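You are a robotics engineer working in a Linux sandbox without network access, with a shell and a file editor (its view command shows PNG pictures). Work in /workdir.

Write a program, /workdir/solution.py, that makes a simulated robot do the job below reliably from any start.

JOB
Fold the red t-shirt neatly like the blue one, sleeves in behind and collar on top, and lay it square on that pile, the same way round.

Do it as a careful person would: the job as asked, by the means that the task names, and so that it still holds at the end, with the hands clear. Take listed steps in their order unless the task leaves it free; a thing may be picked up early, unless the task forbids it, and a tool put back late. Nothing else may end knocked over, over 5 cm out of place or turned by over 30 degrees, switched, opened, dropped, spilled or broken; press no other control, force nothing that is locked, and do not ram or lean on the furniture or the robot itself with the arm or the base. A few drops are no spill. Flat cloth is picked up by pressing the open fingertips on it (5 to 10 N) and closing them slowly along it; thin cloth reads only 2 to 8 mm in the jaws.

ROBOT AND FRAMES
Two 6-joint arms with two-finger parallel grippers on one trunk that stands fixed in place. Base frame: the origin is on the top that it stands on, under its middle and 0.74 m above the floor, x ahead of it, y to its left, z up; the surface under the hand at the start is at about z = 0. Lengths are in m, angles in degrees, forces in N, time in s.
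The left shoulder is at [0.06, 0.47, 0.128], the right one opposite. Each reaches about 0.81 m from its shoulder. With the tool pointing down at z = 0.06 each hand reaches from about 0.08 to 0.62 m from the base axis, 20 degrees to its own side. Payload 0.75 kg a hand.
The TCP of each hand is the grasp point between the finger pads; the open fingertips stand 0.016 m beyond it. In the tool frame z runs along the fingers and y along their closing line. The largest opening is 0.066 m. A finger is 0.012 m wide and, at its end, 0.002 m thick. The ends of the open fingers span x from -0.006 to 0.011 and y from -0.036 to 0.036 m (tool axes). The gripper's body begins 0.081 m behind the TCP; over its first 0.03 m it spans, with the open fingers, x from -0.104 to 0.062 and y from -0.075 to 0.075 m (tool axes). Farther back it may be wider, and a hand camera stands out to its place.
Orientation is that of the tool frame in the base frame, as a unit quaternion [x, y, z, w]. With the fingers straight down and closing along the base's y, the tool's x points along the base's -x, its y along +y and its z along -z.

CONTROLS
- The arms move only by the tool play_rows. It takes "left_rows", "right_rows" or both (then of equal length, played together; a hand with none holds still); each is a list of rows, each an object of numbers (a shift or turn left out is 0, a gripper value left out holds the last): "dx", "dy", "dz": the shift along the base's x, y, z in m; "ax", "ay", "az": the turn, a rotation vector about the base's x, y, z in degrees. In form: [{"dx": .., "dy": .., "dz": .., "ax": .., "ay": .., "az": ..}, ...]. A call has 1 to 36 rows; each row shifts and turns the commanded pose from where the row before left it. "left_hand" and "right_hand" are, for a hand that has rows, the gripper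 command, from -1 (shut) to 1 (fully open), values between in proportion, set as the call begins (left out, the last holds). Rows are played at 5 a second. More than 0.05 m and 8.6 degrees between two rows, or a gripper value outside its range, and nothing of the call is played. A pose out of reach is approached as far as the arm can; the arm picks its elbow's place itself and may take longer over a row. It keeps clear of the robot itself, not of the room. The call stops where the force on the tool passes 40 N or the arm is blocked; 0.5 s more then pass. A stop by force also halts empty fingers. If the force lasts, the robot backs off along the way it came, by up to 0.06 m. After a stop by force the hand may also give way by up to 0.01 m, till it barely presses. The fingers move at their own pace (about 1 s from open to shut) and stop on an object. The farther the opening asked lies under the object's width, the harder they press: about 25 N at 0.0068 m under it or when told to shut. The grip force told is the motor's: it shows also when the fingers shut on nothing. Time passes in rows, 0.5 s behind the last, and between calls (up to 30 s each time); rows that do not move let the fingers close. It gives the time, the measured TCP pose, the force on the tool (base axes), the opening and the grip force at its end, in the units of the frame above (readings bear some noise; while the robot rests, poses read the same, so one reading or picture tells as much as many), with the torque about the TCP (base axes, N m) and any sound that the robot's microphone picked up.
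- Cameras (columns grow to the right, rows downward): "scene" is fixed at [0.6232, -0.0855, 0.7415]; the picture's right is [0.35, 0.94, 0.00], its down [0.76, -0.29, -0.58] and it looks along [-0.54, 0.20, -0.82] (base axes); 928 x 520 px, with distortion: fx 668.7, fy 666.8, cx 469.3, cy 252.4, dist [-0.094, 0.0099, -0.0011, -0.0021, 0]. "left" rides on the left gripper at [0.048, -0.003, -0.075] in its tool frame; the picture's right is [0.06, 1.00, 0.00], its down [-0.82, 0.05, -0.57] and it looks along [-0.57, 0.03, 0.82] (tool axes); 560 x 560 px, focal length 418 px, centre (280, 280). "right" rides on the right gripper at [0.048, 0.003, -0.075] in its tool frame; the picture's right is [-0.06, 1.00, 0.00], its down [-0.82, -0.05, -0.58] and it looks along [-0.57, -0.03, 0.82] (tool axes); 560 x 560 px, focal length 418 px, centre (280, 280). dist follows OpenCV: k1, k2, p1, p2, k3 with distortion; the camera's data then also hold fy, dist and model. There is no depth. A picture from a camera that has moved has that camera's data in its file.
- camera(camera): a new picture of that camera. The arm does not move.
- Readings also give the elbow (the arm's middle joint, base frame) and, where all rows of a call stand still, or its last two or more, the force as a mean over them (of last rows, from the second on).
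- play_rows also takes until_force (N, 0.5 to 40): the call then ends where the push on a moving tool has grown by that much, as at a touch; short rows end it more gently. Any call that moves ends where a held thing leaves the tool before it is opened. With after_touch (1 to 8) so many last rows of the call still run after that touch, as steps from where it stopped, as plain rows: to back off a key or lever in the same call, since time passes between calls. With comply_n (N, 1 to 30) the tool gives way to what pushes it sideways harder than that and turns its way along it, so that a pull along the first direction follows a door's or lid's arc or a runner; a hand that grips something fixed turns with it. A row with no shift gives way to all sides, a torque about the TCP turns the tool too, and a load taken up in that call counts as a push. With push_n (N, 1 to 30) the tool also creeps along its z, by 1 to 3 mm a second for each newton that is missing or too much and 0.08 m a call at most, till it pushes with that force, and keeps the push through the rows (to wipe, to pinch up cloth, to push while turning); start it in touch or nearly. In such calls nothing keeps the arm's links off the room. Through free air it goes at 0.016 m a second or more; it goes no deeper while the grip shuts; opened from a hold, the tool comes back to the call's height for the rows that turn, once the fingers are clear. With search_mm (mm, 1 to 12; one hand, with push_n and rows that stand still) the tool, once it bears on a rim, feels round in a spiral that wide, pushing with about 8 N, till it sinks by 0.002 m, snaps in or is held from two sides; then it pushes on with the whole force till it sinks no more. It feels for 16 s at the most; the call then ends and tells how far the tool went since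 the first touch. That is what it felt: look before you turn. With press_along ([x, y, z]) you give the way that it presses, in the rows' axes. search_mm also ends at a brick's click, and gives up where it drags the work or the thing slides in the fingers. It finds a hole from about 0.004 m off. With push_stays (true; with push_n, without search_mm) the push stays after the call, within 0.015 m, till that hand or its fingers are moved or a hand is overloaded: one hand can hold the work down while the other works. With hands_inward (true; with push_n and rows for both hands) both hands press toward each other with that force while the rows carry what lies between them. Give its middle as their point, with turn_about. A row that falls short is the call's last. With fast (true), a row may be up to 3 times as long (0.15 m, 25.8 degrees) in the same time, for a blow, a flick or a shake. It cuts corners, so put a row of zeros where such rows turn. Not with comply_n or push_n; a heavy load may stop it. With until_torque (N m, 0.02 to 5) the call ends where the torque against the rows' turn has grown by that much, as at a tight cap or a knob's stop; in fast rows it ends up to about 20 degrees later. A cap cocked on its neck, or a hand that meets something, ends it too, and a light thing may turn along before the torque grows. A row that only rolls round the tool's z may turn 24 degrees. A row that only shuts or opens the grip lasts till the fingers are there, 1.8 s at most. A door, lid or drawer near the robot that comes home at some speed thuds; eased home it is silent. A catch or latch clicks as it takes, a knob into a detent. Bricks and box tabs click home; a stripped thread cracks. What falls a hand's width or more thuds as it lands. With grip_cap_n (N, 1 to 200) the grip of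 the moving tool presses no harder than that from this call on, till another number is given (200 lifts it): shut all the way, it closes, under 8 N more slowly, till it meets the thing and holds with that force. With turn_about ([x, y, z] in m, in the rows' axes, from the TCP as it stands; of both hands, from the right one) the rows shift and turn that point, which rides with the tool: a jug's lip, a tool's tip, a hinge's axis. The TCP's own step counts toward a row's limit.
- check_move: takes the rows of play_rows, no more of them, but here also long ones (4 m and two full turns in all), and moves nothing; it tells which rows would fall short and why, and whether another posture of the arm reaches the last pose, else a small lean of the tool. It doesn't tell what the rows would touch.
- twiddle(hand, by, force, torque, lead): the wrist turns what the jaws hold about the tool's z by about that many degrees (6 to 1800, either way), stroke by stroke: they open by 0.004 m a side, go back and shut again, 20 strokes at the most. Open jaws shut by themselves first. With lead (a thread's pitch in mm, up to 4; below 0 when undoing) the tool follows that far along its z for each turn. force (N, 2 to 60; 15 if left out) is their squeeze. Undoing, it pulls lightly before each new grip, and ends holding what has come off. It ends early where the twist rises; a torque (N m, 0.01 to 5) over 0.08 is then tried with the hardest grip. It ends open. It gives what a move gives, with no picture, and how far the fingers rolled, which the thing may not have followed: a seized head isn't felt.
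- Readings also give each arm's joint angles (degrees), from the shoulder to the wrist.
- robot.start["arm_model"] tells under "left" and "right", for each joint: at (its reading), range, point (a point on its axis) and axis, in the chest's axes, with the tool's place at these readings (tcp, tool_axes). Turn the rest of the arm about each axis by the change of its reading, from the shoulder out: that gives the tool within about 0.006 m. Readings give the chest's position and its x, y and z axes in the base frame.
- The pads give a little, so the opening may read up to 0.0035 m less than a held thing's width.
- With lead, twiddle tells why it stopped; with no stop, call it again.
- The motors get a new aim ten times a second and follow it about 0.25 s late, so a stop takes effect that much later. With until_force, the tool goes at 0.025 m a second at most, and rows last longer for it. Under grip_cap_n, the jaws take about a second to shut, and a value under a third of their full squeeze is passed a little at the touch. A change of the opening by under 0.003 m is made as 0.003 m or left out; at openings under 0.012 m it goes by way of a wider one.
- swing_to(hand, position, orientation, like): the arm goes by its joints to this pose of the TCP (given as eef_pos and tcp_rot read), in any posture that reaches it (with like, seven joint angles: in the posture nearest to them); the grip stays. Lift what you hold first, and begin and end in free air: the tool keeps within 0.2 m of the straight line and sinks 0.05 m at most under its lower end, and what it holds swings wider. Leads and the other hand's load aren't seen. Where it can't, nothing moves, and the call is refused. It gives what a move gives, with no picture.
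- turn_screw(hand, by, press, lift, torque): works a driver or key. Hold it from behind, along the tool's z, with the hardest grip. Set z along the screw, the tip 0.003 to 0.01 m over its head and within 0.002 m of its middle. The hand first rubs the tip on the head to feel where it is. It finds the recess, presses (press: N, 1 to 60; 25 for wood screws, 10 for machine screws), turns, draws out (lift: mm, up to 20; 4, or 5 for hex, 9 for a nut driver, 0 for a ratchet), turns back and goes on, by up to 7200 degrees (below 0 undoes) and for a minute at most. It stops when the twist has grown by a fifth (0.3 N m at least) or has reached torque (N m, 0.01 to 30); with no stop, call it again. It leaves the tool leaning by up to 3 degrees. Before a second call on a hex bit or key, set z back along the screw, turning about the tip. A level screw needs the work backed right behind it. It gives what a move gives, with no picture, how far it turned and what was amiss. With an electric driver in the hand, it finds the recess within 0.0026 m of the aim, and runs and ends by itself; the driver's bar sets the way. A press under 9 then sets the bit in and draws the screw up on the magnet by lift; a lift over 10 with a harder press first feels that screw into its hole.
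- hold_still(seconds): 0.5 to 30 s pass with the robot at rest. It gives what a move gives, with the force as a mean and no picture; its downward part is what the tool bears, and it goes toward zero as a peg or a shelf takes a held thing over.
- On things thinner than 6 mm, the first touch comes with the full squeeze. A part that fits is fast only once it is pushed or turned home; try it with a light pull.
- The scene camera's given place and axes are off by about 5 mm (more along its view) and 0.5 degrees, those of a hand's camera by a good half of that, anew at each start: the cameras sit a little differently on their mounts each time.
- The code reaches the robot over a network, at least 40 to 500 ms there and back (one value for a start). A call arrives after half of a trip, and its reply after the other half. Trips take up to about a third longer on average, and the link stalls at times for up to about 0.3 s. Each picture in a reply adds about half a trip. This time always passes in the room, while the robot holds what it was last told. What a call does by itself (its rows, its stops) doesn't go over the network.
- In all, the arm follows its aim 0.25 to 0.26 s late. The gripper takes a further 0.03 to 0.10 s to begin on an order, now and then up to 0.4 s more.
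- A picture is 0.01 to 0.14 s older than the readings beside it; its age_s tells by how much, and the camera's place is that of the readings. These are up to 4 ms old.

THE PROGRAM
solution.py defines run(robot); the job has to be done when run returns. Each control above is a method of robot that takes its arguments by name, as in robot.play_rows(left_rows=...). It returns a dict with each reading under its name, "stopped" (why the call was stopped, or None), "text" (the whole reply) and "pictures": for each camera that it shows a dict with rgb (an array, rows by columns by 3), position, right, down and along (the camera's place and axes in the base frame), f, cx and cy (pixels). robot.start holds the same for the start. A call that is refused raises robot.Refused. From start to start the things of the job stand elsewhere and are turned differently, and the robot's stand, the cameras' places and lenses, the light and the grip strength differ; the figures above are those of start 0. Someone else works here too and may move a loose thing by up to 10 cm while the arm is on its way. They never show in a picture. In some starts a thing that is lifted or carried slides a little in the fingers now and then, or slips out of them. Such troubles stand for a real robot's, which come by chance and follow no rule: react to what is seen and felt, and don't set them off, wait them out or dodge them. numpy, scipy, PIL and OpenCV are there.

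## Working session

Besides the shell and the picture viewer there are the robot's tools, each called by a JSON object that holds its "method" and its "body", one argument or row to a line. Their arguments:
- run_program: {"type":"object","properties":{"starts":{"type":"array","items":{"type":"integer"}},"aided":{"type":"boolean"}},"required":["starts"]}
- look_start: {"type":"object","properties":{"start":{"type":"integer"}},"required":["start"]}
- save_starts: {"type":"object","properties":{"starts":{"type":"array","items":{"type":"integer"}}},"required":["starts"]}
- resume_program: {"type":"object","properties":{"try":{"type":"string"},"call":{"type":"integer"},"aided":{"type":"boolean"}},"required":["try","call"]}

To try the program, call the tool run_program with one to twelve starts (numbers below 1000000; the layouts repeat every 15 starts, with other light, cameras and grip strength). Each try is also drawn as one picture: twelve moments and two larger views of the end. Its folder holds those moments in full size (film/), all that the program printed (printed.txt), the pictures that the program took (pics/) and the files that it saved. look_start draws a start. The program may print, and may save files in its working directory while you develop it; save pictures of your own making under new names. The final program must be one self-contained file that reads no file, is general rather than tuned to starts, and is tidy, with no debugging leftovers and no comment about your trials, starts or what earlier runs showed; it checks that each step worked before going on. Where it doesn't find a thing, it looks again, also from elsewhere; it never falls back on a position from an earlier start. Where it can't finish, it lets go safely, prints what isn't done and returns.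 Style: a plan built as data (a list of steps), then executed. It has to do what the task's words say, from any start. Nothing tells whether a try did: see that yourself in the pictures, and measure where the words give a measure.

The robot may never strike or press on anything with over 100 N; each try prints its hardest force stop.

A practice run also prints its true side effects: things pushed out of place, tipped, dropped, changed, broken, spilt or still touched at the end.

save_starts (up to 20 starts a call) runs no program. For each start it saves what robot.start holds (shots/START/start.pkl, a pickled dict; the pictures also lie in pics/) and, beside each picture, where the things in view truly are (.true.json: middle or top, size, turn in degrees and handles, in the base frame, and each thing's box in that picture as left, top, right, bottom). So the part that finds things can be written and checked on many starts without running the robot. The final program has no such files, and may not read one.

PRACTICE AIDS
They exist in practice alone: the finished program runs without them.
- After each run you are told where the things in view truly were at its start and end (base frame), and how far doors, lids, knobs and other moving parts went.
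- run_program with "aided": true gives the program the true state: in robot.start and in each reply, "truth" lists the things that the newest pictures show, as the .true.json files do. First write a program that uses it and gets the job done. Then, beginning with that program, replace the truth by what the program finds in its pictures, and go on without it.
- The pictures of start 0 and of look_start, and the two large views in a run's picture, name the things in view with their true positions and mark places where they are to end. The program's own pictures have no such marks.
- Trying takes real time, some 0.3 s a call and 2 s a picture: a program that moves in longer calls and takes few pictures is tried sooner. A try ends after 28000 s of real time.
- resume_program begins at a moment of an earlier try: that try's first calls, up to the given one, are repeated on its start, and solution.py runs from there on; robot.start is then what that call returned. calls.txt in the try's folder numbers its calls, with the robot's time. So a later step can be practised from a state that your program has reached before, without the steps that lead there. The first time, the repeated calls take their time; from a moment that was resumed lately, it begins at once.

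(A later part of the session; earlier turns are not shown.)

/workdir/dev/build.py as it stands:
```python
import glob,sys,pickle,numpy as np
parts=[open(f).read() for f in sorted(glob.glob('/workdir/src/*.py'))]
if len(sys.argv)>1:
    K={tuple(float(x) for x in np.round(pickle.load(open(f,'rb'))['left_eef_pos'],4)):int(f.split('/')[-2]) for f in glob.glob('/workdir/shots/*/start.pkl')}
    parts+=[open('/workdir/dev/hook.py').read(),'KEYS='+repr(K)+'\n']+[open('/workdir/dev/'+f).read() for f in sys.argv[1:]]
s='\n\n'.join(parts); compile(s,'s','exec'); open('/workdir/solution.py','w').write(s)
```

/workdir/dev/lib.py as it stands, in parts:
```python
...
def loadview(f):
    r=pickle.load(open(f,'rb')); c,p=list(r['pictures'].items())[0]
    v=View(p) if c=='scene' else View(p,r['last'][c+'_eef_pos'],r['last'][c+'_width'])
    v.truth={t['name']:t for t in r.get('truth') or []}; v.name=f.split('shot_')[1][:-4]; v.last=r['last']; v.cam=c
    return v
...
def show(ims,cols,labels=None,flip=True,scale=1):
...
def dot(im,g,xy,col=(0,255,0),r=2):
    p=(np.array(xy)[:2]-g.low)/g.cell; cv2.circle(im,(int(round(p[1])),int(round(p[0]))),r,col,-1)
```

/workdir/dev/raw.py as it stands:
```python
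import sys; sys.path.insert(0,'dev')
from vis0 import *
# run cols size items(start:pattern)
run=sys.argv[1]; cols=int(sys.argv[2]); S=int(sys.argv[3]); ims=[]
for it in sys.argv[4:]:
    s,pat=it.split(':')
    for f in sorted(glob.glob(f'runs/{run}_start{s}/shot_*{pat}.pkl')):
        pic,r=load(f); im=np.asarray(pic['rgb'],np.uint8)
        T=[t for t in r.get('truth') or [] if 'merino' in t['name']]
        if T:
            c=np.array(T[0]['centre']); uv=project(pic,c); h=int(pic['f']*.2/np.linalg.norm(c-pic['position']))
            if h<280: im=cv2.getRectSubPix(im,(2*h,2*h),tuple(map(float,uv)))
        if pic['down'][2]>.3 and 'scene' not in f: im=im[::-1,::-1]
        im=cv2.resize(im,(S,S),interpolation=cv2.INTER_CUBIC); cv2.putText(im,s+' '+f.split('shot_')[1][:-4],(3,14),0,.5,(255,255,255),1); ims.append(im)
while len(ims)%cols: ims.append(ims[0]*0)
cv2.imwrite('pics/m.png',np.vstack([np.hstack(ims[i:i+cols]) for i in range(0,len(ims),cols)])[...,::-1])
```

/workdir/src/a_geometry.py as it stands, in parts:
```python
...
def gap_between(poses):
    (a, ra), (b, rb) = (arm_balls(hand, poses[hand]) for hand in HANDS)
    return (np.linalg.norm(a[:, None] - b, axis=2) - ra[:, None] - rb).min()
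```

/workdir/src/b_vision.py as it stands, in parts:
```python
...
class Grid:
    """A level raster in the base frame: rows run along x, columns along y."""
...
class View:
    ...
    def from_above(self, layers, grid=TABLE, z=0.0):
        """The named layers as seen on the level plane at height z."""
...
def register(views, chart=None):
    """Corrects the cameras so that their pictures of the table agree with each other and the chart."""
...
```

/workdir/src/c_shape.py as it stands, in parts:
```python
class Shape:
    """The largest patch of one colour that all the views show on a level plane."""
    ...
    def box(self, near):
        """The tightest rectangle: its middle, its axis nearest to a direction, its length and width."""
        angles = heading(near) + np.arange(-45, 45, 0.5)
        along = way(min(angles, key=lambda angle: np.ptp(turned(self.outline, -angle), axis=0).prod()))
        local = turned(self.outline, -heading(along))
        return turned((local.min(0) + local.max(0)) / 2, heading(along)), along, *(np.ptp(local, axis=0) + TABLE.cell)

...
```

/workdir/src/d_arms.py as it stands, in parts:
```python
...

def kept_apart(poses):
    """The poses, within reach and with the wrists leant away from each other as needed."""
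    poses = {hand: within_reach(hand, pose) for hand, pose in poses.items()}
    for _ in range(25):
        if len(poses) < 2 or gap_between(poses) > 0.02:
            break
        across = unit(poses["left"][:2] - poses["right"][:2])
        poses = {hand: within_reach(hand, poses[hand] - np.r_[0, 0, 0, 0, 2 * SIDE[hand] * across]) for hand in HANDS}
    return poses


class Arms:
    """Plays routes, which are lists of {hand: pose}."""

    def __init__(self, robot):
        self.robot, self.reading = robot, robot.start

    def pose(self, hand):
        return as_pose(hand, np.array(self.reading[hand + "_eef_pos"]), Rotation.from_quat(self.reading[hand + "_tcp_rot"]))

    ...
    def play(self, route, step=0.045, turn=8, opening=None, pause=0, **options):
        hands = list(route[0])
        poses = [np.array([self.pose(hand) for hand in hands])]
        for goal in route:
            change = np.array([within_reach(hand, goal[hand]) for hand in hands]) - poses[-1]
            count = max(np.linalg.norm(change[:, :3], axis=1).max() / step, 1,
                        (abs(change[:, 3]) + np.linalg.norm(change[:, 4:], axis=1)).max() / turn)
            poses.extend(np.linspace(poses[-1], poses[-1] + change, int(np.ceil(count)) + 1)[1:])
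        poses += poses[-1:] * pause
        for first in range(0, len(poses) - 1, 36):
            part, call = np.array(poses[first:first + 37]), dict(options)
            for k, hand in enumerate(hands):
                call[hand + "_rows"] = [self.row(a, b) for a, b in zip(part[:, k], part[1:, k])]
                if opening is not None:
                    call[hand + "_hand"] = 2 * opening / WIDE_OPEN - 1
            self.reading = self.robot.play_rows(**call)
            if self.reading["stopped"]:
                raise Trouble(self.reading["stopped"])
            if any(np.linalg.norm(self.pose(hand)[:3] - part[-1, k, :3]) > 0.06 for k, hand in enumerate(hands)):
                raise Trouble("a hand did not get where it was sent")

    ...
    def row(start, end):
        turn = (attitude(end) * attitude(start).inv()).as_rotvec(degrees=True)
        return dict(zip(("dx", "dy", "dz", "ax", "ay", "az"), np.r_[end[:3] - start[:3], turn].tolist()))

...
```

View /workdir/pics/m.png

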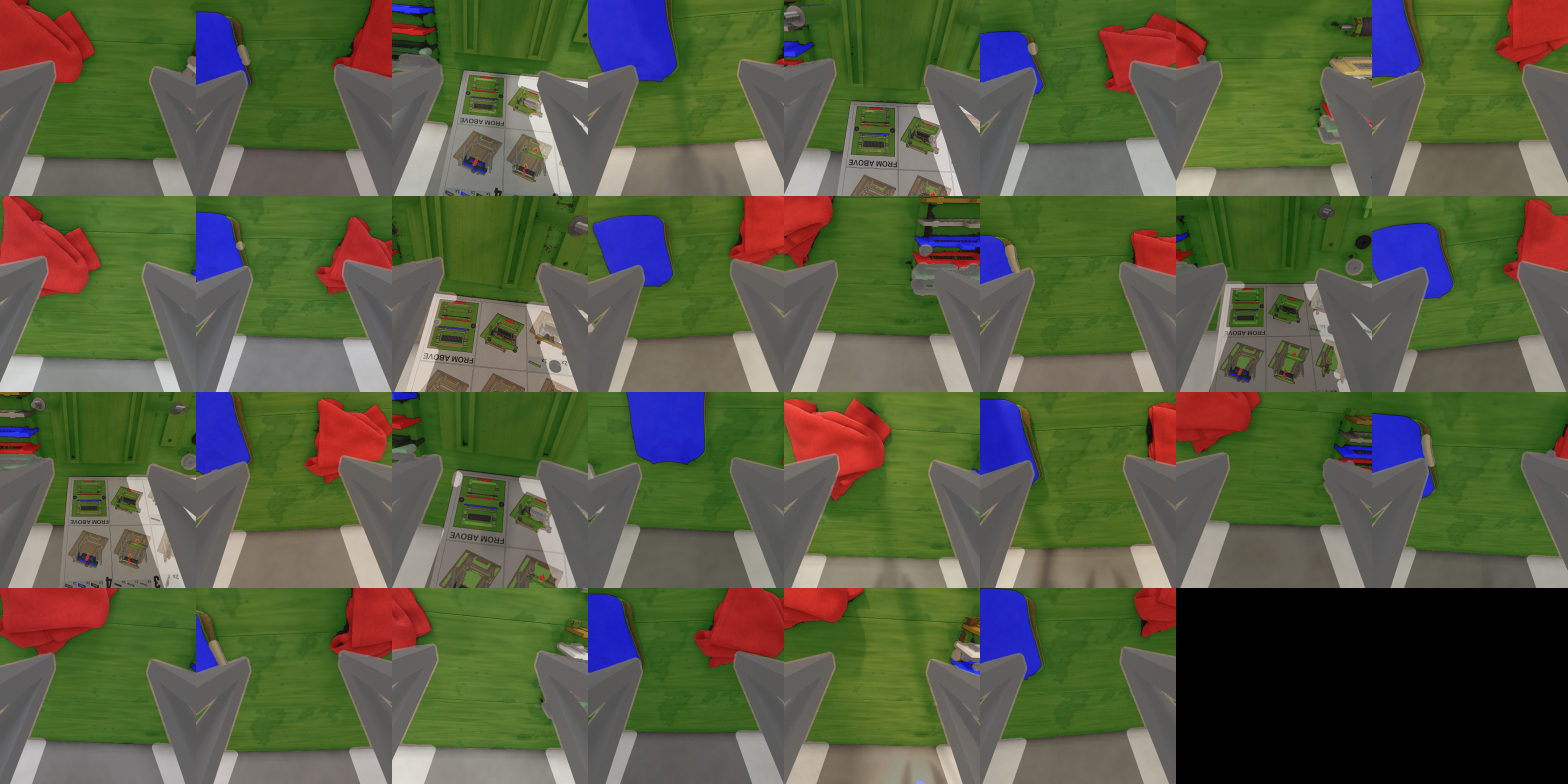

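```bash
cd /workdir && python3 - <<'E'
s=open('src/d_arms.py').read()
s=s.replace('def kept_apart(poses):','def kept_apart(poses, gap=0.02):').replace('gap_between(poses) > 0.02','gap_between(poses) > gap')
a=s.index('        poses = [np.array([self.pose'); b=s.index('        for first in range')
s=s[:a]+'''        route = [{hand: self.pose(hand) for hand in hands}] + [kept_apart(poses, 0.01) for poses in route]
        route = route[:1] + [kept_apart(poses, 0.01) for poses in subdivided(route, step, turn)[1:]]
        limit = 3 if options.get("fast") else 1
        route = subdivided(route, 0.049 * limit, 8.5 * limit) + route[-1:] * pause
'''+s[b:]
s=s.replace('''        for first in range(0, len(poses) - 1, 36):
            part, call = np.array(poses[first:first + 37]), dict(options)
            for k, hand in enumerate(hands):
                call[hand + "_rows"] = [self.row(a, b) for a, b in zip(part[:, k], part[1:, k])]''','''        for first in range(0, len(route) - 1, 36):
            part, call = route[first:first + 37], dict(options)
            for hand in hands:
                call[hand + "_rows"] = [self.row(a[hand], b[hand]) for a, b in zip(part, part[1:])]''')
s=s.replace("part[-1, k, :3]) > 0.06 for k, hand in enumerate(hands))","part[-1][hand][:3]) > 0.06 for hand in hands)")
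s=s.replace('''class Arms:''','''def subdivided(route, step, turn):
    """The route with enough poses between for the given shift and turn a row."""
    fine = route[:1]
    for start, end in zip(route, route[1:]):
        change = {hand: end[hand] - start[hand] for hand in start}
        count = int(np.ceil(max(max(np.linalg.norm(c[:3]) / step, (abs(c[3]) + np.linalg.norm(c[4:])) / turn, 1)
                                for c in change.values())))
        fine += [{hand: start[hand] + change[hand] * (k + 1) / count for hand in start} for k in range(count)]
    return fine


class Arms:''')
open('src/d_arms.py','w').write(s)
E
python3 dev/build.py exp.py && time python3 dev/fake.py 6 && python3 dev/fake.py 12
```

```text
  !! crosshang [  0.011   0.586  94.525 133.077] {'left': array([  0.5  ,   0.113,   0.23 , -90.   ,   8.539, -16.934]), 'right': array([ 0.5  , -0.05 ,  0.23 , 90.   , 15.196, 24.495])}
  !! crossroll [  0.011   0.586  92.384 141.731] {'left': array([   0.23 ,    0.005,    0.176, -180.   ,    0.   ,    0.   ]), 'right': array([ 0.404,  0.005,  0.176,  0.   , 14.871,  8.095])}
real	0m6.852s
user	0m6.872s
sys	0m0.268s
```

{"method": "run_program", "body": {
  "starts": [0,12,4,10,6,3,9,11],
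  "aided": true
}}

```text
start 0: the program ran to its end; ended at 159 s after 76 calls; force stops 0; side effects: knit tee is still touched; picture: runs/006_start0/film.png
truly, at the start (base frame, m): red merino t-shirt middle [0.375, 0.013, 0.023], its own corners (two of the hem, then the upper outer ends) [[0.284, 0.019, 0.002], [0.335, -0.057, 0.015], [0.403, -0.087, 0.011], [0.37, 0.12, 0.001]], the middle of its top edge [0.468, -0.05, 0.015], 24% lying open; folded blue t-shirt middle [0.385, -0.384, 0.03], turned -89.0 degrees; yellow heddle shaft middle [0.352, 0.408, 0.047], turned -90.0 degrees; folded yellow t-shirt middle [0.391, -0.378, 0.01], turned -91.0 degrees; white raddle middle [0.387, 0.408, 0.047], turned -90.0 degrees; purple warp beam middle [0.289, 0.408, 0.016], turned -90.0 degrees; blue heddle shaft middle [0.422, 0.408, 0.047], turned -90.0 degrees; bare cloth beam middle [0.225, 0.408, 0.016], turned -90.0 degrees; red heddle shaft middle [0.457, 0.408, 0.047], turned -90.0 degrees; green heddle shaft middle [0.492, 0.408, 0.047], turned -90.0 degrees; black reed middle [0.527, 0.408, 0.047], turned -90.0 degrees
truly, at the end (base frame, m): red merino t-shirt middle [0.289, -0.225, 0.017], its own corners (two of the hem, then the upper outer ends) [[0.198, -0.227, 0.001], [0.351, -0.265, 0.002], [0.257, -0.187, 0.021], [0.311, -0.175, 0.001]], the middle of its top edge [0.266, -0.117, 0.002], 28% lying open; folded yellow t-shirt middle [0.391, -0.378, 0.01], turned -91.0 degrees; folded blue t-shirt middle [0.385, -0.384, 0.03], turned -89.0 degrees
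FAIL cross_roll Trouble('a hand did not get where it was sent')

start 12: the program ran to its end; ended at 155 s after 76 calls; force stops 0; side effects: none; picture: runs/006_start12/film.png
truly, at the start (base frame, m): red merino t-shirt middle [0.321, 0.032, 0.023], its own corners (two of the hem, then the upper outer ends) [[0.232, 0.015, 0.002], [0.3, -0.046, 0.015], [0.374, -0.058, 0.011], [0.29, 0.135, 0.001]], the middle of its top edge [0.427, -0.006, 0.015], 24% lying open; folded blue t-shirt middle [0.385, -0.384, 0.03], turned -89.0 degrees; folded yellow t-shirt middle [0.391, -0.379, 0.01], turned -91.0 degrees; blue heddle shaft middle [0.423, 0.408, 0.047], turned -90.0 degrees; black reed middle [0.528, 0.408, 0.047], turned -90.0 degrees
truly, at the end (base frame, m): red merino t-shirt middle [0.294, -0.163, 0.016], its own corners (two of the hem, then the upper outer ends) [[0.232, -0.118, 0.005], [0.322, -0.153, 0.001], [0.275, -0.116, 0.011], [0.322, -0.125, 0.006]], the middle of its top edge [0.273, -0.052, 0.002], 31% lying open

start 4: the program crashed; ended at 13 s after 13 calls; force stops 0; side effects: none; picture: runs/006_start4/film.png
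truly, at the start (base frame, m): red merino t-shirt middle [0.413, -0.039, 0.023], its own corners (two of the hem, then the upper outer ends) [[0.322, -0.027, 0.002], [0.368, -0.106, 0.015], [0.435, -0.141, 0.011], [0.414, 0.069, 0.001]], the middle of its top edge [0.502, -0.107, 0.015], 24% lying open; yellow heddle shaft middle [0.352, 0.358, 0.047], turned -90.0 degrees; white raddle middle [0.387, 0.358, 0.047], turned -90.0 degrees; blue heddle shaft middle [0.422, 0.358, 0.047], turned -90.0 degrees; purple warp beam middle [0.289, 0.358, 0.016], turned -90.0 degrees; red heddle shaft middle [0.457, 0.358, 0.047], turned -90.0 degrees; green heddle shaft middle [0.492, 0.358, 0.047], turned -90.0 degrees; bare cloth beam middle [0.225, 0.358, 0.016], turned -90.0 degrees; folded blue t-shirt middle [0.385, -0.434, 0.03], turned -89.0 degrees; black reed middle [0.527, 0.358, 0.047], turned -90.0 degrees; folded yellow t-shirt middle [0.391, -0.428, 0.01], turned -91.0 degrees
truly, at the end (base frame, m): red merino t-shirt middle [0.413, -0.039, 0.023], its own corners (two of the hem, then the upper outer ends) [[0.322, -0.027, 0.002], [0.368, -0.106, 0.015], [0.435, -0.141, 0.011], [0.414, 0.069, 0.001]], the middle of its top edge [0.502, -0.107, 0.015], 24% lying open; folded blue t-shirt middle [0.385, -0.434, 0.03], turned -89.0 degrees; folded yellow t-shirt middle [0.391, -0.428, 0.01], turned -91.0 degrees
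FAIL survey Trouble('the blue shirt is not to be seen')
Traceback (most recent call last):
  File "solution.py", line 782, in run
    dev_run(job, ['survey']); note(job.pile, job.room, job.bench)
                                             ^^^^^^^^
AttributeError: 'Job' object has no attribute 'room'

start 10: the program ran to its end; ended at 49 s after 28 calls; force stops 0; side effects: knit tee is still touched; picture: runs/006_start10/film.png
truly, at the start (base frame, m): red merino t-shirt middle [0.402, -0.019, 0.023], its own corners (two of the hem, then the upper outer ends) [[0.316, -0.05, 0.002], [0.393, -0.099, 0.015], [0.468, -0.1, 0.011], [0.354, 0.077, 0.001]], the middle of its top edge [0.512, -0.039, 0.015], 24% lying open; folded blue t-shirt middle [0.385, -0.434, 0.03], turned -89.0 degrees; folded yellow t-shirt middle [0.391, -0.429, 0.01], turned -91.0 degrees; yellow heddle shaft middle [0.353, 0.358, 0.047], turned -90.0 degrees; white raddle middle [0.388, 0.358, 0.047], turned -90.0 degrees; blue heddle shaft middle [0.423, 0.358, 0.047], turned -90.0 degrees; red heddle shaft middle [0.458, 0.358, 0.047], turned -90.0 degrees; purple warp beam middle [0.289, 0.358, 0.016], turned -90.0 degrees; green heddle shaft middle [0.493, 0.358, 0.047], turned -90.0 degrees; bare cloth beam middle [0.225, 0.358, 0.016], turned -90.0 degrees; black reed middle [0.528, 0.358, 0.047], turned -90.0 degrees
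truly, at the end (base frame, m): red merino t-shirt middle [0.318, 0.02, 0.007], its own corners (two of the hem, then the upper outer ends) [[0.465, 0.15, 0.001], [0.493, -0.105, 0.002], [0.235, -0.211, 0.012], [0.228, 0.226, 0.014]], the middle of its top edge [0.32, 0.015, 0.006], 70% lying open; red heddle shaft middle [0.458, 0.358, 0.047], turned -90.0 degrees; blue heddle shaft middle [0.423, 0.358, 0.047], turned -90.0 degrees; green heddle shaft middle [0.493, 0.358, 0.047], turned -90.0 degrees; white raddle middle [0.388, 0.358, 0.047], turned -90.0 degrees; black reed middle [0.528, 0.358, 0.047], turned -90.0 degrees; yellow heddle shaft middle [0.353, 0.358, 0.047], turned -90.0 degrees; purple warp beam middle [0.289, 0.358, 0.016], turned -90.0 degrees; bare cloth beam middle [0.225, 0.358, 0.016], turned -90.0 degrees; folded yellow t-shirt middle [0.391, -0.429, 0.01], turned -91.0 degrees; folded blue t-shirt middle [0.385, -0.434, 0.03], turned -89.0 degrees
FAIL lay_flat Trouble('a pinch caught no cloth')

start 6: the program ran to its end; ended at 146 s after 76 calls; force stops 0; side effects: none; picture: runs/006_start6/film.png
truly, at the start (base frame, m): red merino t-shirt middle [0.381, 0.16, 0.023], its own corners (two of the hem, then the upper outer ends) [[0.296, 0.126, 0.002], [0.375, 0.079, 0.015], [0.45, 0.082, 0.011], [0.33, 0.254, 0.001]], the middle of its top edge [0.492, 0.144, 0.015], 24% lying open; white raddle middle [0.388, 0.508, 0.047], turned -90.0 degrees; blue heddle shaft middle [0.423, 0.508, 0.047], turned -90.0 degrees; yellow heddle shaft middle [0.353, 0.508, 0.047], turned -90.0 degrees; red heddle shaft middle [0.458, 0.508, 0.047], turned -90.0 degrees; green heddle shaft middle [0.493, 0.508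, 0.047], turned -90.0 degrees; black reed middle [0.528, 0.508, 0.047], turned -90.0 degrees; folded blue t-shirt middle [0.385, -0.284, 0.03], turned -89.0 degrees; bare cloth beam middle [0.225, 0.508, 0.016], turned -90.0 degrees; folded yellow t-shirt middle [0.391, -0.279, 0.01], turned -91.0 degrees
truly, at the end (base frame, m): red merino t-shirt middle [0.373, 0.037, 0.014], its own corners (two of the hem, then the upper outer ends) [[0.455, 0.134, 0.012], [0.439, -0.034, 0.004], [0.429, 0.042, 0.004], [0.416, 0.062, 0.009]], the middle of its top edge [0.471, 0.04, 0.002], 32% lying open

start 3: the program ran to its end; ended at 63 s after 32 calls; force stops 0; side effects: knit tee is still touched; picture: runs/006_start3/film.png
truly, at the start (base frame, m): red merino t-shirt middle [0.357, -0.228, 0.023], its own corners (two of the hem, then the upper outer ends) [[0.269, -0.251, 0.002], [0.341, -0.307, 0.015], [0.415, -0.315, 0.011], [0.319, -0.128, 0.001]], the middle of its top edge [0.465, -0.259, 0.015], 24% lying open; yellow heddle shaft middle [0.352, 0.208, 0.047], turned -90.0 degrees; purple warp beam middle [0.289, 0.208, 0.016], turned -90.0 degrees; white raddle middle [0.387, 0.208, 0.047], turned -90.0 degrees; bare cloth beam middle [0.225, 0.208, 0.016], turned -90.0 degrees; blue heddle shaft middle [0.422, 0.208, 0.047], turned -90.0 degrees; folded blue t-shirt middle [0.385, -0.584, 0.03], turned -89.0 degrees; red heddle shaft middle [0.457, 0.208, 0.047], turned -90.0 degrees; folded yellow t-shirt middle [0.391, -0.578, 0.01], turned -91.0 degrees; green heddle shaft middle [0.492, 0.208, 0.047], turned -90.0 degrees; black reed middle [0.527, 0.208, 0.047], turned -90.0 degrees
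truly, at the end (base frame, m): red merino t-shirt middle [0.335, -0.129, 0.004], its own corners (two of the hem, then the upper outer ends) [[0.16, 0.018, 0.029], [0.13, -0.257, 0.012], [0.437, -0.314, 0.014], [0.45, 0.08, 0.004]], the middle of its top edge [0.509, -0.144, 0.002], 95% lying open; bare cloth beam middle [0.225, 0.208, 0.016], turned -90.0 degrees; purple warp beam middle [0.289, 0.208, 0.016], turned -90.0 degrees; yellow heddle shaft middle [0.352, 0.208, 0.047], turned -90.0 degrees; white raddle middle [0.387, 0.208, 0.047], turned -90.0 degrees; blue heddle shaft middle [0.422, 0.208, 0.047], turned -90.0 degrees; red heddle shaft middle [0.457, 0.208, 0.047], turned -90.0 degrees; green heddle shaft middle [0.492, 0.208, 0.047], turned -90.0 degrees; black reed middle [0.527, 0.208, 0.047], turned -90.0 degrees; folded yellow t-shirt middle [0.391, -0.578, 0.01], turned -91.0 degrees; folded blue t-shirt middle [0.385, -0.584, 0.03], turned -89.0 degrees
FAIL lay_flat Trouble('a hand did not get where it was sent')

start 9: the program crashed; ended at 15 s after 13 calls; force stops 0; side effects: none; picture: runs/006_start9/film.png
truly, at the start (base frame, m): red merino t-shirt middle [0.337, -0.166, 0.023], its own corners (two of the hem, then the upper outer ends) [[0.26, -0.213, 0.002], [0.345, -0.246, 0.015], [0.418, -0.232, 0.011], [0.272, -0.081, 0.001]], the middle of its top edge [0.45, -0.163, 0.015], 24% lying open; red heddle shaft middle [0.407, 0.258, 0.047], turned -90.0 degrees; blue heddle shaft middle [0.372, 0.258, 0.047], turned -90.0 degrees; green heddle shaft middle [0.442, 0.258, 0.047], turned -90.0 degrees; white raddle middle [0.337, 0.258, 0.047], turned -90.0 degrees; black reed middle [0.477, 0.258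, 0.047], turned -90.0 degrees; yellow heddle shaft middle [0.302, 0.258, 0.047], turned -90.0 degrees; folded blue t-shirt middle [0.335, -0.534, 0.03], turned -89.0 degrees; folded yellow t-shirt middle [0.341, -0.528, 0.01], turned -91.0 degrees; purple warp beam middle [0.239, 0.258, 0.016], turned -90.0 degrees; bare cloth beam middle [0.175, 0.258, 0.016], turned -90.0 degrees; purple spool middle [0.19, -0.715, 0.011], turned -90.0 degrees
truly, at the end (base frame, m): red merino t-shirt middle [0.337, -0.166, 0.023], its own corners (two of the hem, then the upper outer ends) [[0.26, -0.213, 0.002], [0.345, -0.246, 0.015], [0.418, -0.232, 0.011], [0.272, -0.081, 0.001]], the middle of its top edge [0.45, -0.163, 0.015], 24% lying open; folded blue t-shirt middle [0.335, -0.534, 0.03], turned -89.0 degrees; folded yellow t-shirt middle [0.341, -0.528, 0.01], turned -91.0 degrees
FAIL survey Trouble('the blue shirt is not to be seen')
Traceback (most recent call last):
  File "solution.py", line 782, in run
    dev_run(job, ['survey']); note(job.pile, job.room, job.bench)
                                             ^^^^^^^^
AttributeError: 'Job' object has no attribute 'room'

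start 11: the program ran to its end; ended at 62 s after 32 calls; force stops 0; side effects: knit tee is still touched; picture: runs/006_start11/film.png
truly, at the start (base frame, m): red merino t-shirt middle [0.356, 0.22, 0.023], its own corners (two of the hem, then the upper outer ends) [[0.265, 0.213, 0.002], [0.326, 0.145, 0.015], [0.398, 0.125, 0.011], [0.336, 0.325, 0.001]], the middle of its top edge [0.457, 0.171, 0.015], 24% lying open; folded blue t-shirt middle [0.385, -0.184, 0.03], turned -89.0 degrees; folded yellow t-shirt middle [0.391, -0.178, 0.01], turned -91.0 degrees; yellow heddle shaft middle [0.352, 0.608, 0.047], turned -90.0 degrees; white raddle middle [0.387, 0.608, 0.047], turned -90.0 degrees; blue heddle shaft middle [0.422, 0.608, 0.047], turned -90.0 degrees; red heddle shaft middle [0.457, 0.608, 0.047], turned -90.0 degrees; purple warp beam middle [0.289, 0.608, 0.016], turned -90.0 degrees; black reed middle [0.527, 0.608, 0.047], turned -90.0 degrees; purple spool middle [0.24, -0.365, 0.011], turned -90.0 degrees
truly, at the end (base frame, m): red merino t-shirt middle [0.326, 0.136, 0.004], its own corners (two of the hem, then the upper outer ends) [[0.142, 0.282, 0.018], [0.166, 0.001, 0.029], [0.421, -0.08, 0.006], [0.421, 0.344, 0.008]], the middle of its top edge [0.5, 0.134, 0.002], 93% lying open; folded blue t-shirt middle [0.385, -0.184, 0.03], turned -89.0 degrees; folded yellow t-shirt middle [0.391, -0.178, 0.01], turned -91.0 degrees; bare cloth beam middle [0.225, 0.608, 0.016], turned -90.0 degrees; purple spool middle [0.24, -0.365, 0.011], turned -90.0 degrees; purple warp beam middle [0.289, 0.608, 0.016], turned -90.0 degrees; yellow heddle shaft middle [0.352, 0.608, 0.047], turned -90.0 degrees
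truly, parts that move: mailer left back ear turns from 90 (shut) to 0 (open) degrees: 0 at the start, 0 to 0 on the way, 0 at the end; mailer left side turns from 90 (shut) to 0 (open) degrees: 0 at the start, 0 to 0 on the way, 0 at the end
FAIL lay_flat Trouble('a hand did not get where it was sent')
```

```bash
cd /workdir; for s in 3 11 10 0; do echo "== $s"; grep -B4 "FAIL" runs/006_start$s/log.txt | cut -c1-420; done; grep -h -v "#" runs/006_start{0,12,6}/log.txt | cut -c1-150; grep survey runs/006_start4/log.txt | grep -v truth | cut -c1-330; python3 dev/raw.py 006 4 400 4:right_survey 9:right_survey 10:nearlayflat 0:fail
```

```text
== 3
[258] layflat #28 t57 l [0.543 0.012 0.388] [-90  45 -52] e [  3   0 -12] F [-7  5 -6] w2.3 r [ 0.541 -0.249  0.393] [90 31 24] e [ 1 -1 -7] F [-6 -2 -5] w2.1 
[293] layflat #29 t61 l [0.148 0.013 0.032] [-91  31 -11] e [-2  1 10] F [ 0 -1  1] w2.3 r [ 0.147 -0.246  0.029] [91 26 -2] e [-3  2  7] F [0 1 2] w2.1 
[302] layflat #30 t62 l [0.149 0.013 0.032] [-91  31 -11] e [1 0 0] F [ 0 -2  1] w20.3 r [ 0.147 -0.252  0.027] [91 26 -4] e [-1 -6 -2] F [-1 -4  1] w20.3 
[312] layflat #31 t63 l [0.149 0.013 0.032] [-91  31 -11] e [ 50   0 -80] F [0 0 2] w20.3 r [ 0.121 -0.254  0.033] [92 26 -5] e [ 24  -2 -74] F [ 0 -1 -2] w20.3  left hand out of reach, approached as far as the arm can: row 1 (row 1: the arm would meet the robot's body; short by 0.033 m and 0.0 degrees)
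[312] layflat FAIL Traceback (most recent call last):
== 11
[321] layflat #28 t56 l [0.541 0.271 0.389] [-90  30 -22] e [  1   0 -11] F [-1  0  0] w2.8 r [0.544 0.011 0.383] [90 46 56] e [  4   1 -17] F [-7 -7 -5] w3.9 
[349] layflat #29 t60 l [0.15  0.272 0.033] [-90  22   9] e [ 0  1 11] F [0 0 2] w2.8 r [0.148 0.006 0.036] [90 30 12] e [-2 -4 14] F [0 2 2] w3.9 
[360] layflat #30 t61 l [0.149 0.275 0.03 ] [-90  22  10] e [-1  3 -3] F [0 2 0] w19.9 r [0.15  0.004 0.034] [90 31 11] e [ 2 -2 -2] F [0 0 1] w19.9 
[366] layflat #31 t62 l [0.121 0.278 0.037] [-91  22  12] e [ 22   3 -72] F [ 1  0 -3] w19.9 r [0.15  0.004 0.034] [90 31 11] e [ 50   0 -80] F [ 0 -1  1] w19.9  right hand out of reach, approached as far as the arm can: row 1 (row 1: the arm would meet the robot's body; short by 0.033 m and 0.0 degrees)
[366] layflat FAIL Traceback (most recent call last):
== 10
[177] layflat #22 t45 l [0.456 0.149 0.081] [-86   2 -12] e [ 1 -3  5] F [0 0 4] w35.8 r [ 0.468 -0.099  0.066] [94 -2 11] e [ -3  -1 -10] F [ 8  5 -1] w35.5 
[183] layflat #25 t46 l [0.453 0.154 0.022] [-86   1 -12] e [-1  3 -2] F [ 0 -1  2] w35.8 r [ 0.47  -0.093  0.04 ] [94  0 13] e [-1  4 16] F [0 1 2] w35.5 
[194] layflat #26 t48 l [0.454 0.154 0.017] [-86   1 -12] e [ 1 -1 -6] F [1 0 6] w35.5 r [ 0.47  -0.093  0.031] [94  0 13] e [ 0  0 -9] F [0 0 2] w35.5 
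[210] layflat #27 t49 l [0.453 0.153 0.016] [-86   1 -13] e [-1  0  0] F [ 0 -1  9] w2.6 r [ 0.47  -0.093  0.029] [94  0 13] e [ 0  0 -2] F [0 1 1] w0.0 
[210] layflat FAIL Traceback (most recent call last):
== 0
[798] crossroll #72 t151 l [0.21  0.02  0.079] [-174    9    3] e [  1   6 -21] F [ 1  1 -3] w6.1 r [0.345 0.02  0.074] [ 4 -7  4] e [  0  -5 -26] F [ 0  0 -2] w6.1 
[850] crossroll #73 t154 l [ 0.238 -0.278  0.043] [-175   28  -63] e [ 3 -3 13] F [0 5 8] w4.1 r [ 0.371 -0.258  0.056] [  5 -10  22] e [ 1  6 26] F [0 1 2] w6.1 
[878] crossroll #74 t157 l [ 0.236 -0.281  0.046] [-176   28  -65] e [-2 -3  3] F [-1  1  5] w25.2 r [ 0.37  -0.258  0.054] [  5 -11  22] e [-1  0 -2] F [-1  0  0] w24.9 
[893] crossroll #75 t159 l [ 0.229 -0.289  0.079] [-176   32  -85] e [-11  42 -47] F [-2  4 16] w25.2 r [ 0.369 -0.263  0.052] [  5 -11  22] e [ -5  46 -82] F [ 4  2 -1] w24.9  left hand out of reach, approached as far as the arm can: row 3 (row 3: joint 2 at its end (1 is at the shoulder); short by 0.002 m and 6.0 degrees)
[893] crossroll FAIL Traceback (most recent call last):
[0] start start 0 {'h': 0.08, 'drag': 0.01}
[20] survey ([ 0.385 -0.386] [1.    0.017] 0.192 0.172) (-0.302 0.334) [0.34 0.  ]
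[196] layflat hem [0.453 0.004] [1.    0.022] 0.004 0.289 (([-0.062  0.998] 0.003) ([ 0.042 -0.999] 0.003))
[347] foldfirstside hem [0.126 0.005] [-0.998 -0.067] 0.003 0.279 (([ 0.047 -0.999] 0.005) ([-0.067  0.998] 0.007))
[347] foldfirstside collar [0.458 0.012] 0.754
[502] foldsecondside side1 [0.19  0.019] [-0.999 -0.05 ] 0.005 0.083 0.765
[659] crossroll strip [0.278 0.014] [-0.085  0.996] 0.389 0.176 collar off -0.015 0.744
[893] crossroll FAIL Traceback (most recent call last):
  File "solution.py", line 745, in dev_run
    try: getattr(job, name)()
         ~~~~~~~~~~~~~~~~~~^^
  File "solution.py", line 773, in cross_roll
    self.carry(spots, [lift, lay], d, opening=.045, push=8, step=.03, release=.025)
    ~~~~~~~~~~^^^^^^^^^^^^^^^^^^^^^^^^^^^^^^^^^^^^^^^^^^^^^^^^^^^^^^^^^^^^^^^^^^^^^
  File "solution.py", line 614, in carry
    self.arms.let_go(HANDS, ahead, release)
    ~~~~~~~~~~~~~~~~^^^^^^^^^^^^^^^^^^^^^^^
  File "solution.py", line 482, in let_go
    self.play([self.moved(hands, ahead * 0.03, 0.012), self.moved(hands, ahead * 0.05, 0.08)])
    ~~~~~~~~~^^^^^^^^^^^^^^^^^^^^^^^^^^^^^^^^^^^^^^^^^^^^^^^^^^^^^^^^^^^^^^^^^^^^^^^^^^^^^^^^^
  File "solution.py", line 462, in play
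    raise Trouble("a hand did not get where it was sent")
<run_path>.Trouble: a hand did not get where it was sent

[0] start start 12 {'h': 0.12, 'drag': 0.03}
[13] survey ([ 0.384 -0.379] [0.999 0.044] 0.189 0.171) (-0.298 0.350) [0.34 0.  ]
[194] layflat hem [ 0.446 -0.016] [0.996 0.089] 0.003 0.287 (([-0.108  0.994] 0.005) ([ 0.108 -0.994] 0.003))
[346] foldfirstside hem [0.117 0.001] [-1.  0.] 0.002 0.281 (([ 0.08  -0.997] 0.007) ([-0.04   0.999] 0.005))
[346] foldfirstside collar [ 0.443 -0.017] 0.754
[541] foldsecondside side1 [0.201 0.007] [-1.  0.] 0.006 0.073 0.729
[689] crossroll strip [0.298 0.009] [-0.017  1.   ] 0.386 0.182 collar off 0.001 0.817
[0] start start 6 {'drag': 0.01}
[13] survey ([ 0.385 -0.284] [1.    0.026] 0.190 0.172) (-0.200 0.442) [0.34 0.05]
[123] layflat hem [0.471 0.059] [0.999 0.044] 0.003 0.290 (([-0.004  1.   ] 0.004) ([ 0.044 -0.999] 0.004))
[271] foldfirstside hem [0.126 0.038] [-0.998  0.067] 0.003 0.292 (([-0.086 -0.996] 0.002) ([0.067 0.998] 0.004))
[271] foldfirstside collar [0.452 0.023] 0.794
[490] foldsecondside side1 [0.2   0.039] [-1.     0.017] 0.004 0.069 0.749
[636] crosshang strip [0.287 0.039] [-0.025 -1.   ] 0.394 0.178 collar off -0.008 0.739
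[4] survey #1 t3 l [0.292 0.139 0.48 ] [ 83   7 -63] e [ 4 -3  0] F [ 3 -3  5] w66.0 r [ 0.314 -0.156  0.477] [-84   6  58] e [ 3  3 -3] F [4 2 5] w66.0 
[13] survey #5 t8 r [ 0.457 -0.413  0.443] [-156   39    5] e [1 0 3] F [5 1 4] w66.0 
[15] survey #7 t9 r [ 0.46  -0.433  0.439] [-160   39    4] e [ 1 -1 -2] F [4 1 4] w66.0 
[18] survey #9 t10 r [ 0.459 -0.435  0.438] [-160   39    3] e [ 0  1 -2] F [ 2  1 -1] w66.0 
[20] survey #11 t12 r [ 0.458 -0.439  0.439] [-161   39    3] e [-1 -2 -1] F [1 1 0] w66.0 
[21] survey FAIL Traceback (most recent call last):
  File "solution.py", line 590, in survey
```

View /workdir/pics/m.png

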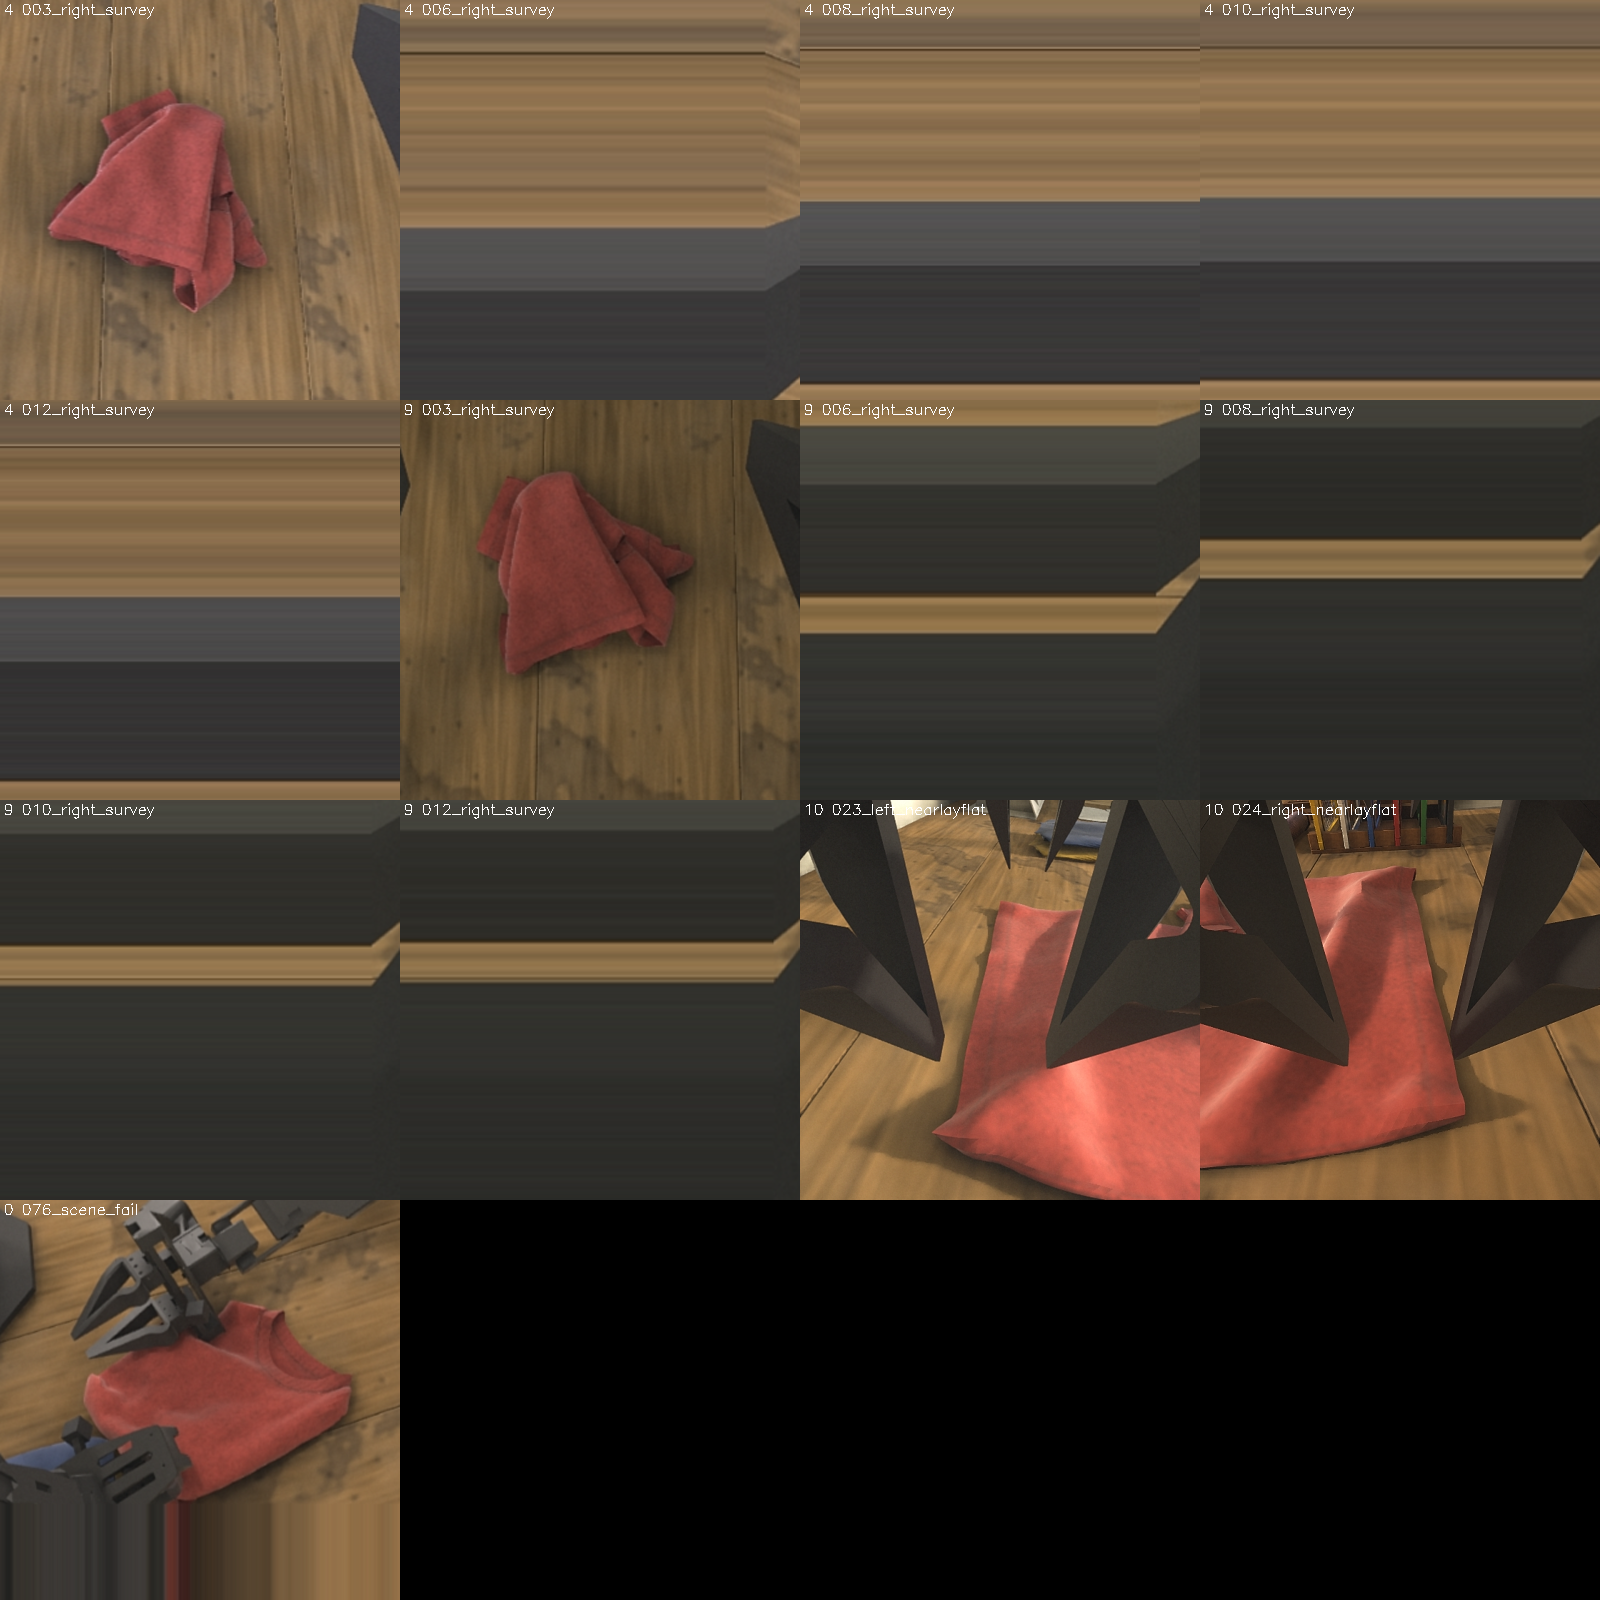

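```bash
cd /workdir && cat > dev/top.py <<'E'
# top.py cols size half  RUN:start:tag ...   (tag: registered top view; =pattern: raw picture; ~pattern raw crop round shirt)
from lib import *
cols,size,half=int(sys.argv[1]),int(sys.argv[2]),float(sys.argv[3])
ims=[];lab=[]
for it in sys.argv[4:]:
  run,ss,tags=it.split(':')
  for s in ss.split(','):
   D=(glob.glob(f'/workdir/runs/{int(run):03d}_start{s}')+glob.glob(f'/workdir/runs/{int(run):03d}_*'))[0]
   for tag in tags.split(','):
    if tag[0] in '=~':
        for f in sorted(glob.glob(f'{D}/shot_*{tag[1:]}*.pkl')):
            v=loadview(f); im=v.rgb; T=v.truth.get('red merino t-shirt')
            if tag[0]=='~':
                n,l,st,ce=cv2.connectedComponentsWithStats(v.red.astype(np.uint8))
                if n>1:
                    k=1+st[1:,4].argmax(); h=min(260,max(st[k,2:4])//2+30); c=np.clip(st[k,:2]+st[k,2:4]//2,h,np.array(im.shape[1::-1])-h); im=im[c[1]-h:c[1]+h,c[0]-h:c[0]+h]
            if v.axes[1][2]>.3: im=im[::-1,::-1]
            ims.append(cv2.resize(im,(size,size),interpolation=cv2.INTER_AREA if len(im)>size else cv2.INTER_CUBIC)[::-1,::-1]); lab.append(f'{run} {s} {v.name}')
        continue
    fs=[f for f in sorted(glob.glob(f'{D}/shot_*_{tag}.pkl')) if 'scene' not in f][-2:] if not tag.isdigit() else [f for f in sorted(glob.glob(f'{D}/shot_*.pkl')) if int(f.split('shot_')[1][:3]) in (int(tag)-1,int(tag)) and 'scene' not in f]
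    if not fs: ims.append(np.zeros((size,size,3))); lab.append(f'{run} {s} {tag} none'); continue
    w=[loadview(f) for f in fs]; register(w); z=.05 if 'end' in tag or 'pile' in tag else .008
    S=Shape(w,'red',z); c=S.box(X)[0]; g=Grid(c-half,c+half,2*half/size)
    A=[v.from_above(('rgb','clear'),g,z) for v in w]
    if z>.02: im=A[-1][0]
    else: im=sum(a*m[...,None] for a,m in A)/np.maximum(1,sum(m*1. for a,m in A))[...,None]
    im=np.ascontiguousarray(im); T=w[-1].truth.get('red merino t-shirt')
    if T:
        for q in T['own_corners']+[T['neck']]: dot(im,g,q)
    for x in np.arange(0,.7,.05):
        for y in np.arange(-.8,.5,.05): dot(im,g,(x,y),(255,255,255),0)
    ims.append(im); lab.append(f'{run} {s} {tag} %.3f x %.3f'%S.box(X)[2:]+(' z%.3f'%T['top_z'] if T else ''))
show(ims,cols,lab)
E
cd dev; python3 top.py 4 380 .21 6:0,12,6:foldsecondside 6:4:=012 6:12:crossroll,~right_crossroll 6:6:crosshang,~right_crosshang; grep -h "cross" ../runs/006_start{12,6}/log.txt | cut -c1-330
```

```text
[689] crossroll strip [0.298 0.009] [-0.017  1.   ] 0.386 0.182 collar off 0.001 0.817
[696] crossroll #63 t131 l [0.218 0.008 0.179] [-179    9    2] e [-7  6  3] F [-2  7 -2] w45.0 r [ 0.363 -0.003  0.183] [ 1  2 10] e [-8 -8  7] F [-6 -9 -3] w44.6 
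[699] crossroll #64 t133 l [0.224 0.001 0.081] [-180    7    0] e [ 0 -2  5] F [0 0 2] w45.0 r [0.372 0.004 0.079] [2 1 1] e [ 1 -1  3] F [-2 -4  1] w44.6 
[705] crossroll #67 t134 l [ 0.225 -0.001  0.026] [-180    6    0] e [ 0 -3  2] F [ 0 -1  2] w45.0 r [0.373 0.007 0.024] [1 0 0] e [2 2 0] F [1 0 2] w44.6 
[718] crossroll #68 t135 l [ 0.225 -0.001  0.018] [-179    6    0] e [ 1  0 -8] F [-1  1  5] w45.2 r [0.373 0.008 0.021] [1 1 1] e [ 0  1 -3] F [ 2  2 12] w44.8 
[794] crossroll #69 t141 l [ 0.226 -0.001  0.018] [-179    6    0] e [ 1  0 -1] F [ 0 -1  8] w7.4 r [0.374 0.008 0.02 ] [1 1 1] e [ 1  0 -1] F [ 4  2 10] w6.3 
[815] crossroll #70 t143 l [0.227 0.027 0.121] [-179    9    3] e [  0   3 -19] F [ 0 -1 -4] w7.0 r [0.369 0.023 0.111] [ 1 -3 11] e [  1  -3 -29] F [ 1  0 -2] w5.8 
[847] crossroll #71 t146 l [ 0.237 -0.222  0.034] [-179   24  -39] e [6 4 4] F [-1 10  0] w6.8 r [ 0.368 -0.218  0.052] [  1 -10  22] e [-5  6 22] F [4 2 0] w5.8 
[878] crossroll #72 t149 l [ 0.237 -0.223  0.034] [-179   24  -39] e [ 0 -1  0] F [ 1 -2  0] w24.8 r [ 0.368 -0.218  0.052] [  1 -10  22] e [0 0 0] F [0 0 0] w24.7 
[890] crossroll #73 t150 l [ 0.237 -0.275  0.087] [-180   29  -61] e [ -2  -2 -27] F [ 0 -1 -2] w24.8 r [ 0.367 -0.268  0.125] [  1 -11  22] e [-2  0 -7] F [-1  1 -2] w24.7 
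[894] crossroll #74 t155 l [0.21  0.086 0.51 ] [ 82  -1 -69] e [  2 -12  30] F [ 0 -1 -3] w65.5 r [ 0.302 -0.147  0.486] [-90   1  46] e [ 8 -2  6] F [-4 -3 -7] w66.1 
[896] crossroll #76 truth {'corners': [[0.191, -0.076, 0.008], [0.234, -0.266, 0.021], [0.383, -0.22, 0.022], [0.356, -0.042, 0.008]], 'top_z': 0.047, 'own_corners': [[0.232, -0.118, 0.005], [0.322, -0.153, 0.001], [0.275, -0.116, 0.011], [0.322, -0.125, 0.006]], 'lies_open': 0.31, 'neck': [0.273, -0.052, 0.002]}
[636] crosshang strip [0.287 0.039] [-0.025 -1.   ] 0.394 0.178 collar off -0.008 0.739
[643] crosshang #63 t121 l [0.355 0.045 0.183] [-181  -15   -8] e [-4  7  7] F [-6  8 -3] w44.9 r [0.207 0.034 0.182] [-1 29 -1] e [-5 -7  6] F [ 0 -9 -3] w44.9 
[645] crosshang #64 t122 l [0.357 0.039 0.076] [-182  -21    0] e [-2  1  0] F [-5  6 -1] w44.9 r [0.209 0.044 0.082] [-1 30  0] e [-3  3  6] F [0 1 2] w44.9 
[652] crosshang #67 t124 l [0.36  0.035 0.028] [-182  -20    0] e [ 1 -2  4] F [1 0 1] w44.9 r [0.21  0.043 0.027] [-1 30 -1] e [-3  1  3] F [-1  1  5] w45.2 
[665] crosshang #68 t125 l [0.359 0.035 0.02 ] [-182  -21    0] e [-1 -1 -8] F [ 2 -1  7] w44.9 r [0.21  0.044 0.026] [-1 31  0] e [ 1  1 -1] F [-1  0  9] w45.2 
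[722] crosshang #69 t130 l [0.359 0.033 0.019] [-182  -21    0] e [ 0 -2 -1] F [-2  2  4] w5.9 r [0.213 0.044 0.026] [-1 31  0] e [3 0 0] F [-1  2 10] w6.6 
[793] crosshang #70 t136 l [0.499 0.093 0.21 ] [-91   9 -23] e [ -1  -5 -20] F [ 7 -5  2] w3.5 r [ 0.499 -0.04   0.213] [89 15 30] e [ -1  -2 -17] F [-6 -5 -2] w5.5 
[817] crosshang #71 t139 l [0.29  0.105 0.043] [-89  21 -28] e [ 0  7 14] F [ 3 -4  0] w3.5 r [ 0.295 -0.041  0.036] [90 21 28] e [ 5 -2  6] F [ 2  3 -1] w3.9 
[835] crosshang #72 t141 l [0.289 0.106 0.043] [-90  21 -28] e [-1  0 -1] F [ 0 -1  1] w25.4 r [ 0.294 -0.042  0.035] [91 21 28] e [ 0 -1 -1] F [2 4 0] w25.0 
[843] crosshang #73 t142 l [0.24  0.108 0.117] [-89  21 -27] e [ 1  3 -6] F [ 0  0 -3] w25.4 r [ 0.243 -0.045  0.106] [90 21 27] e [-1 -3 -9] F [ 0  0 -3] w25.0 
[848] crosshang #74 t146 l [0.297 0.14  0.487] [ 85   4 -56] e [ 1 -7  7] F [-4  1 -5] w65.5 r [ 0.274 -0.124  0.489] [-83   5  60] e [-2  9  9] F [-2 -1 -6] w65.9 
[850] crosshang #76 truth {'corners': [[0.288, 0.112, 0.029], [0.286, -0.04, 0.023], [0.462, -0.067, 0.008], [0.454, 0.143, 0.021]], 'top_z': 0.038, 'own_corners': [[0.455, 0.134, 0.012], [0.439, -0.034, 0.004], [0.429, 0.042, 0.004], [0.416, 0.062, 0.009]], 'lies_open': 0.32, 'neck': [0.471, 0.04, 0.002]}
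```

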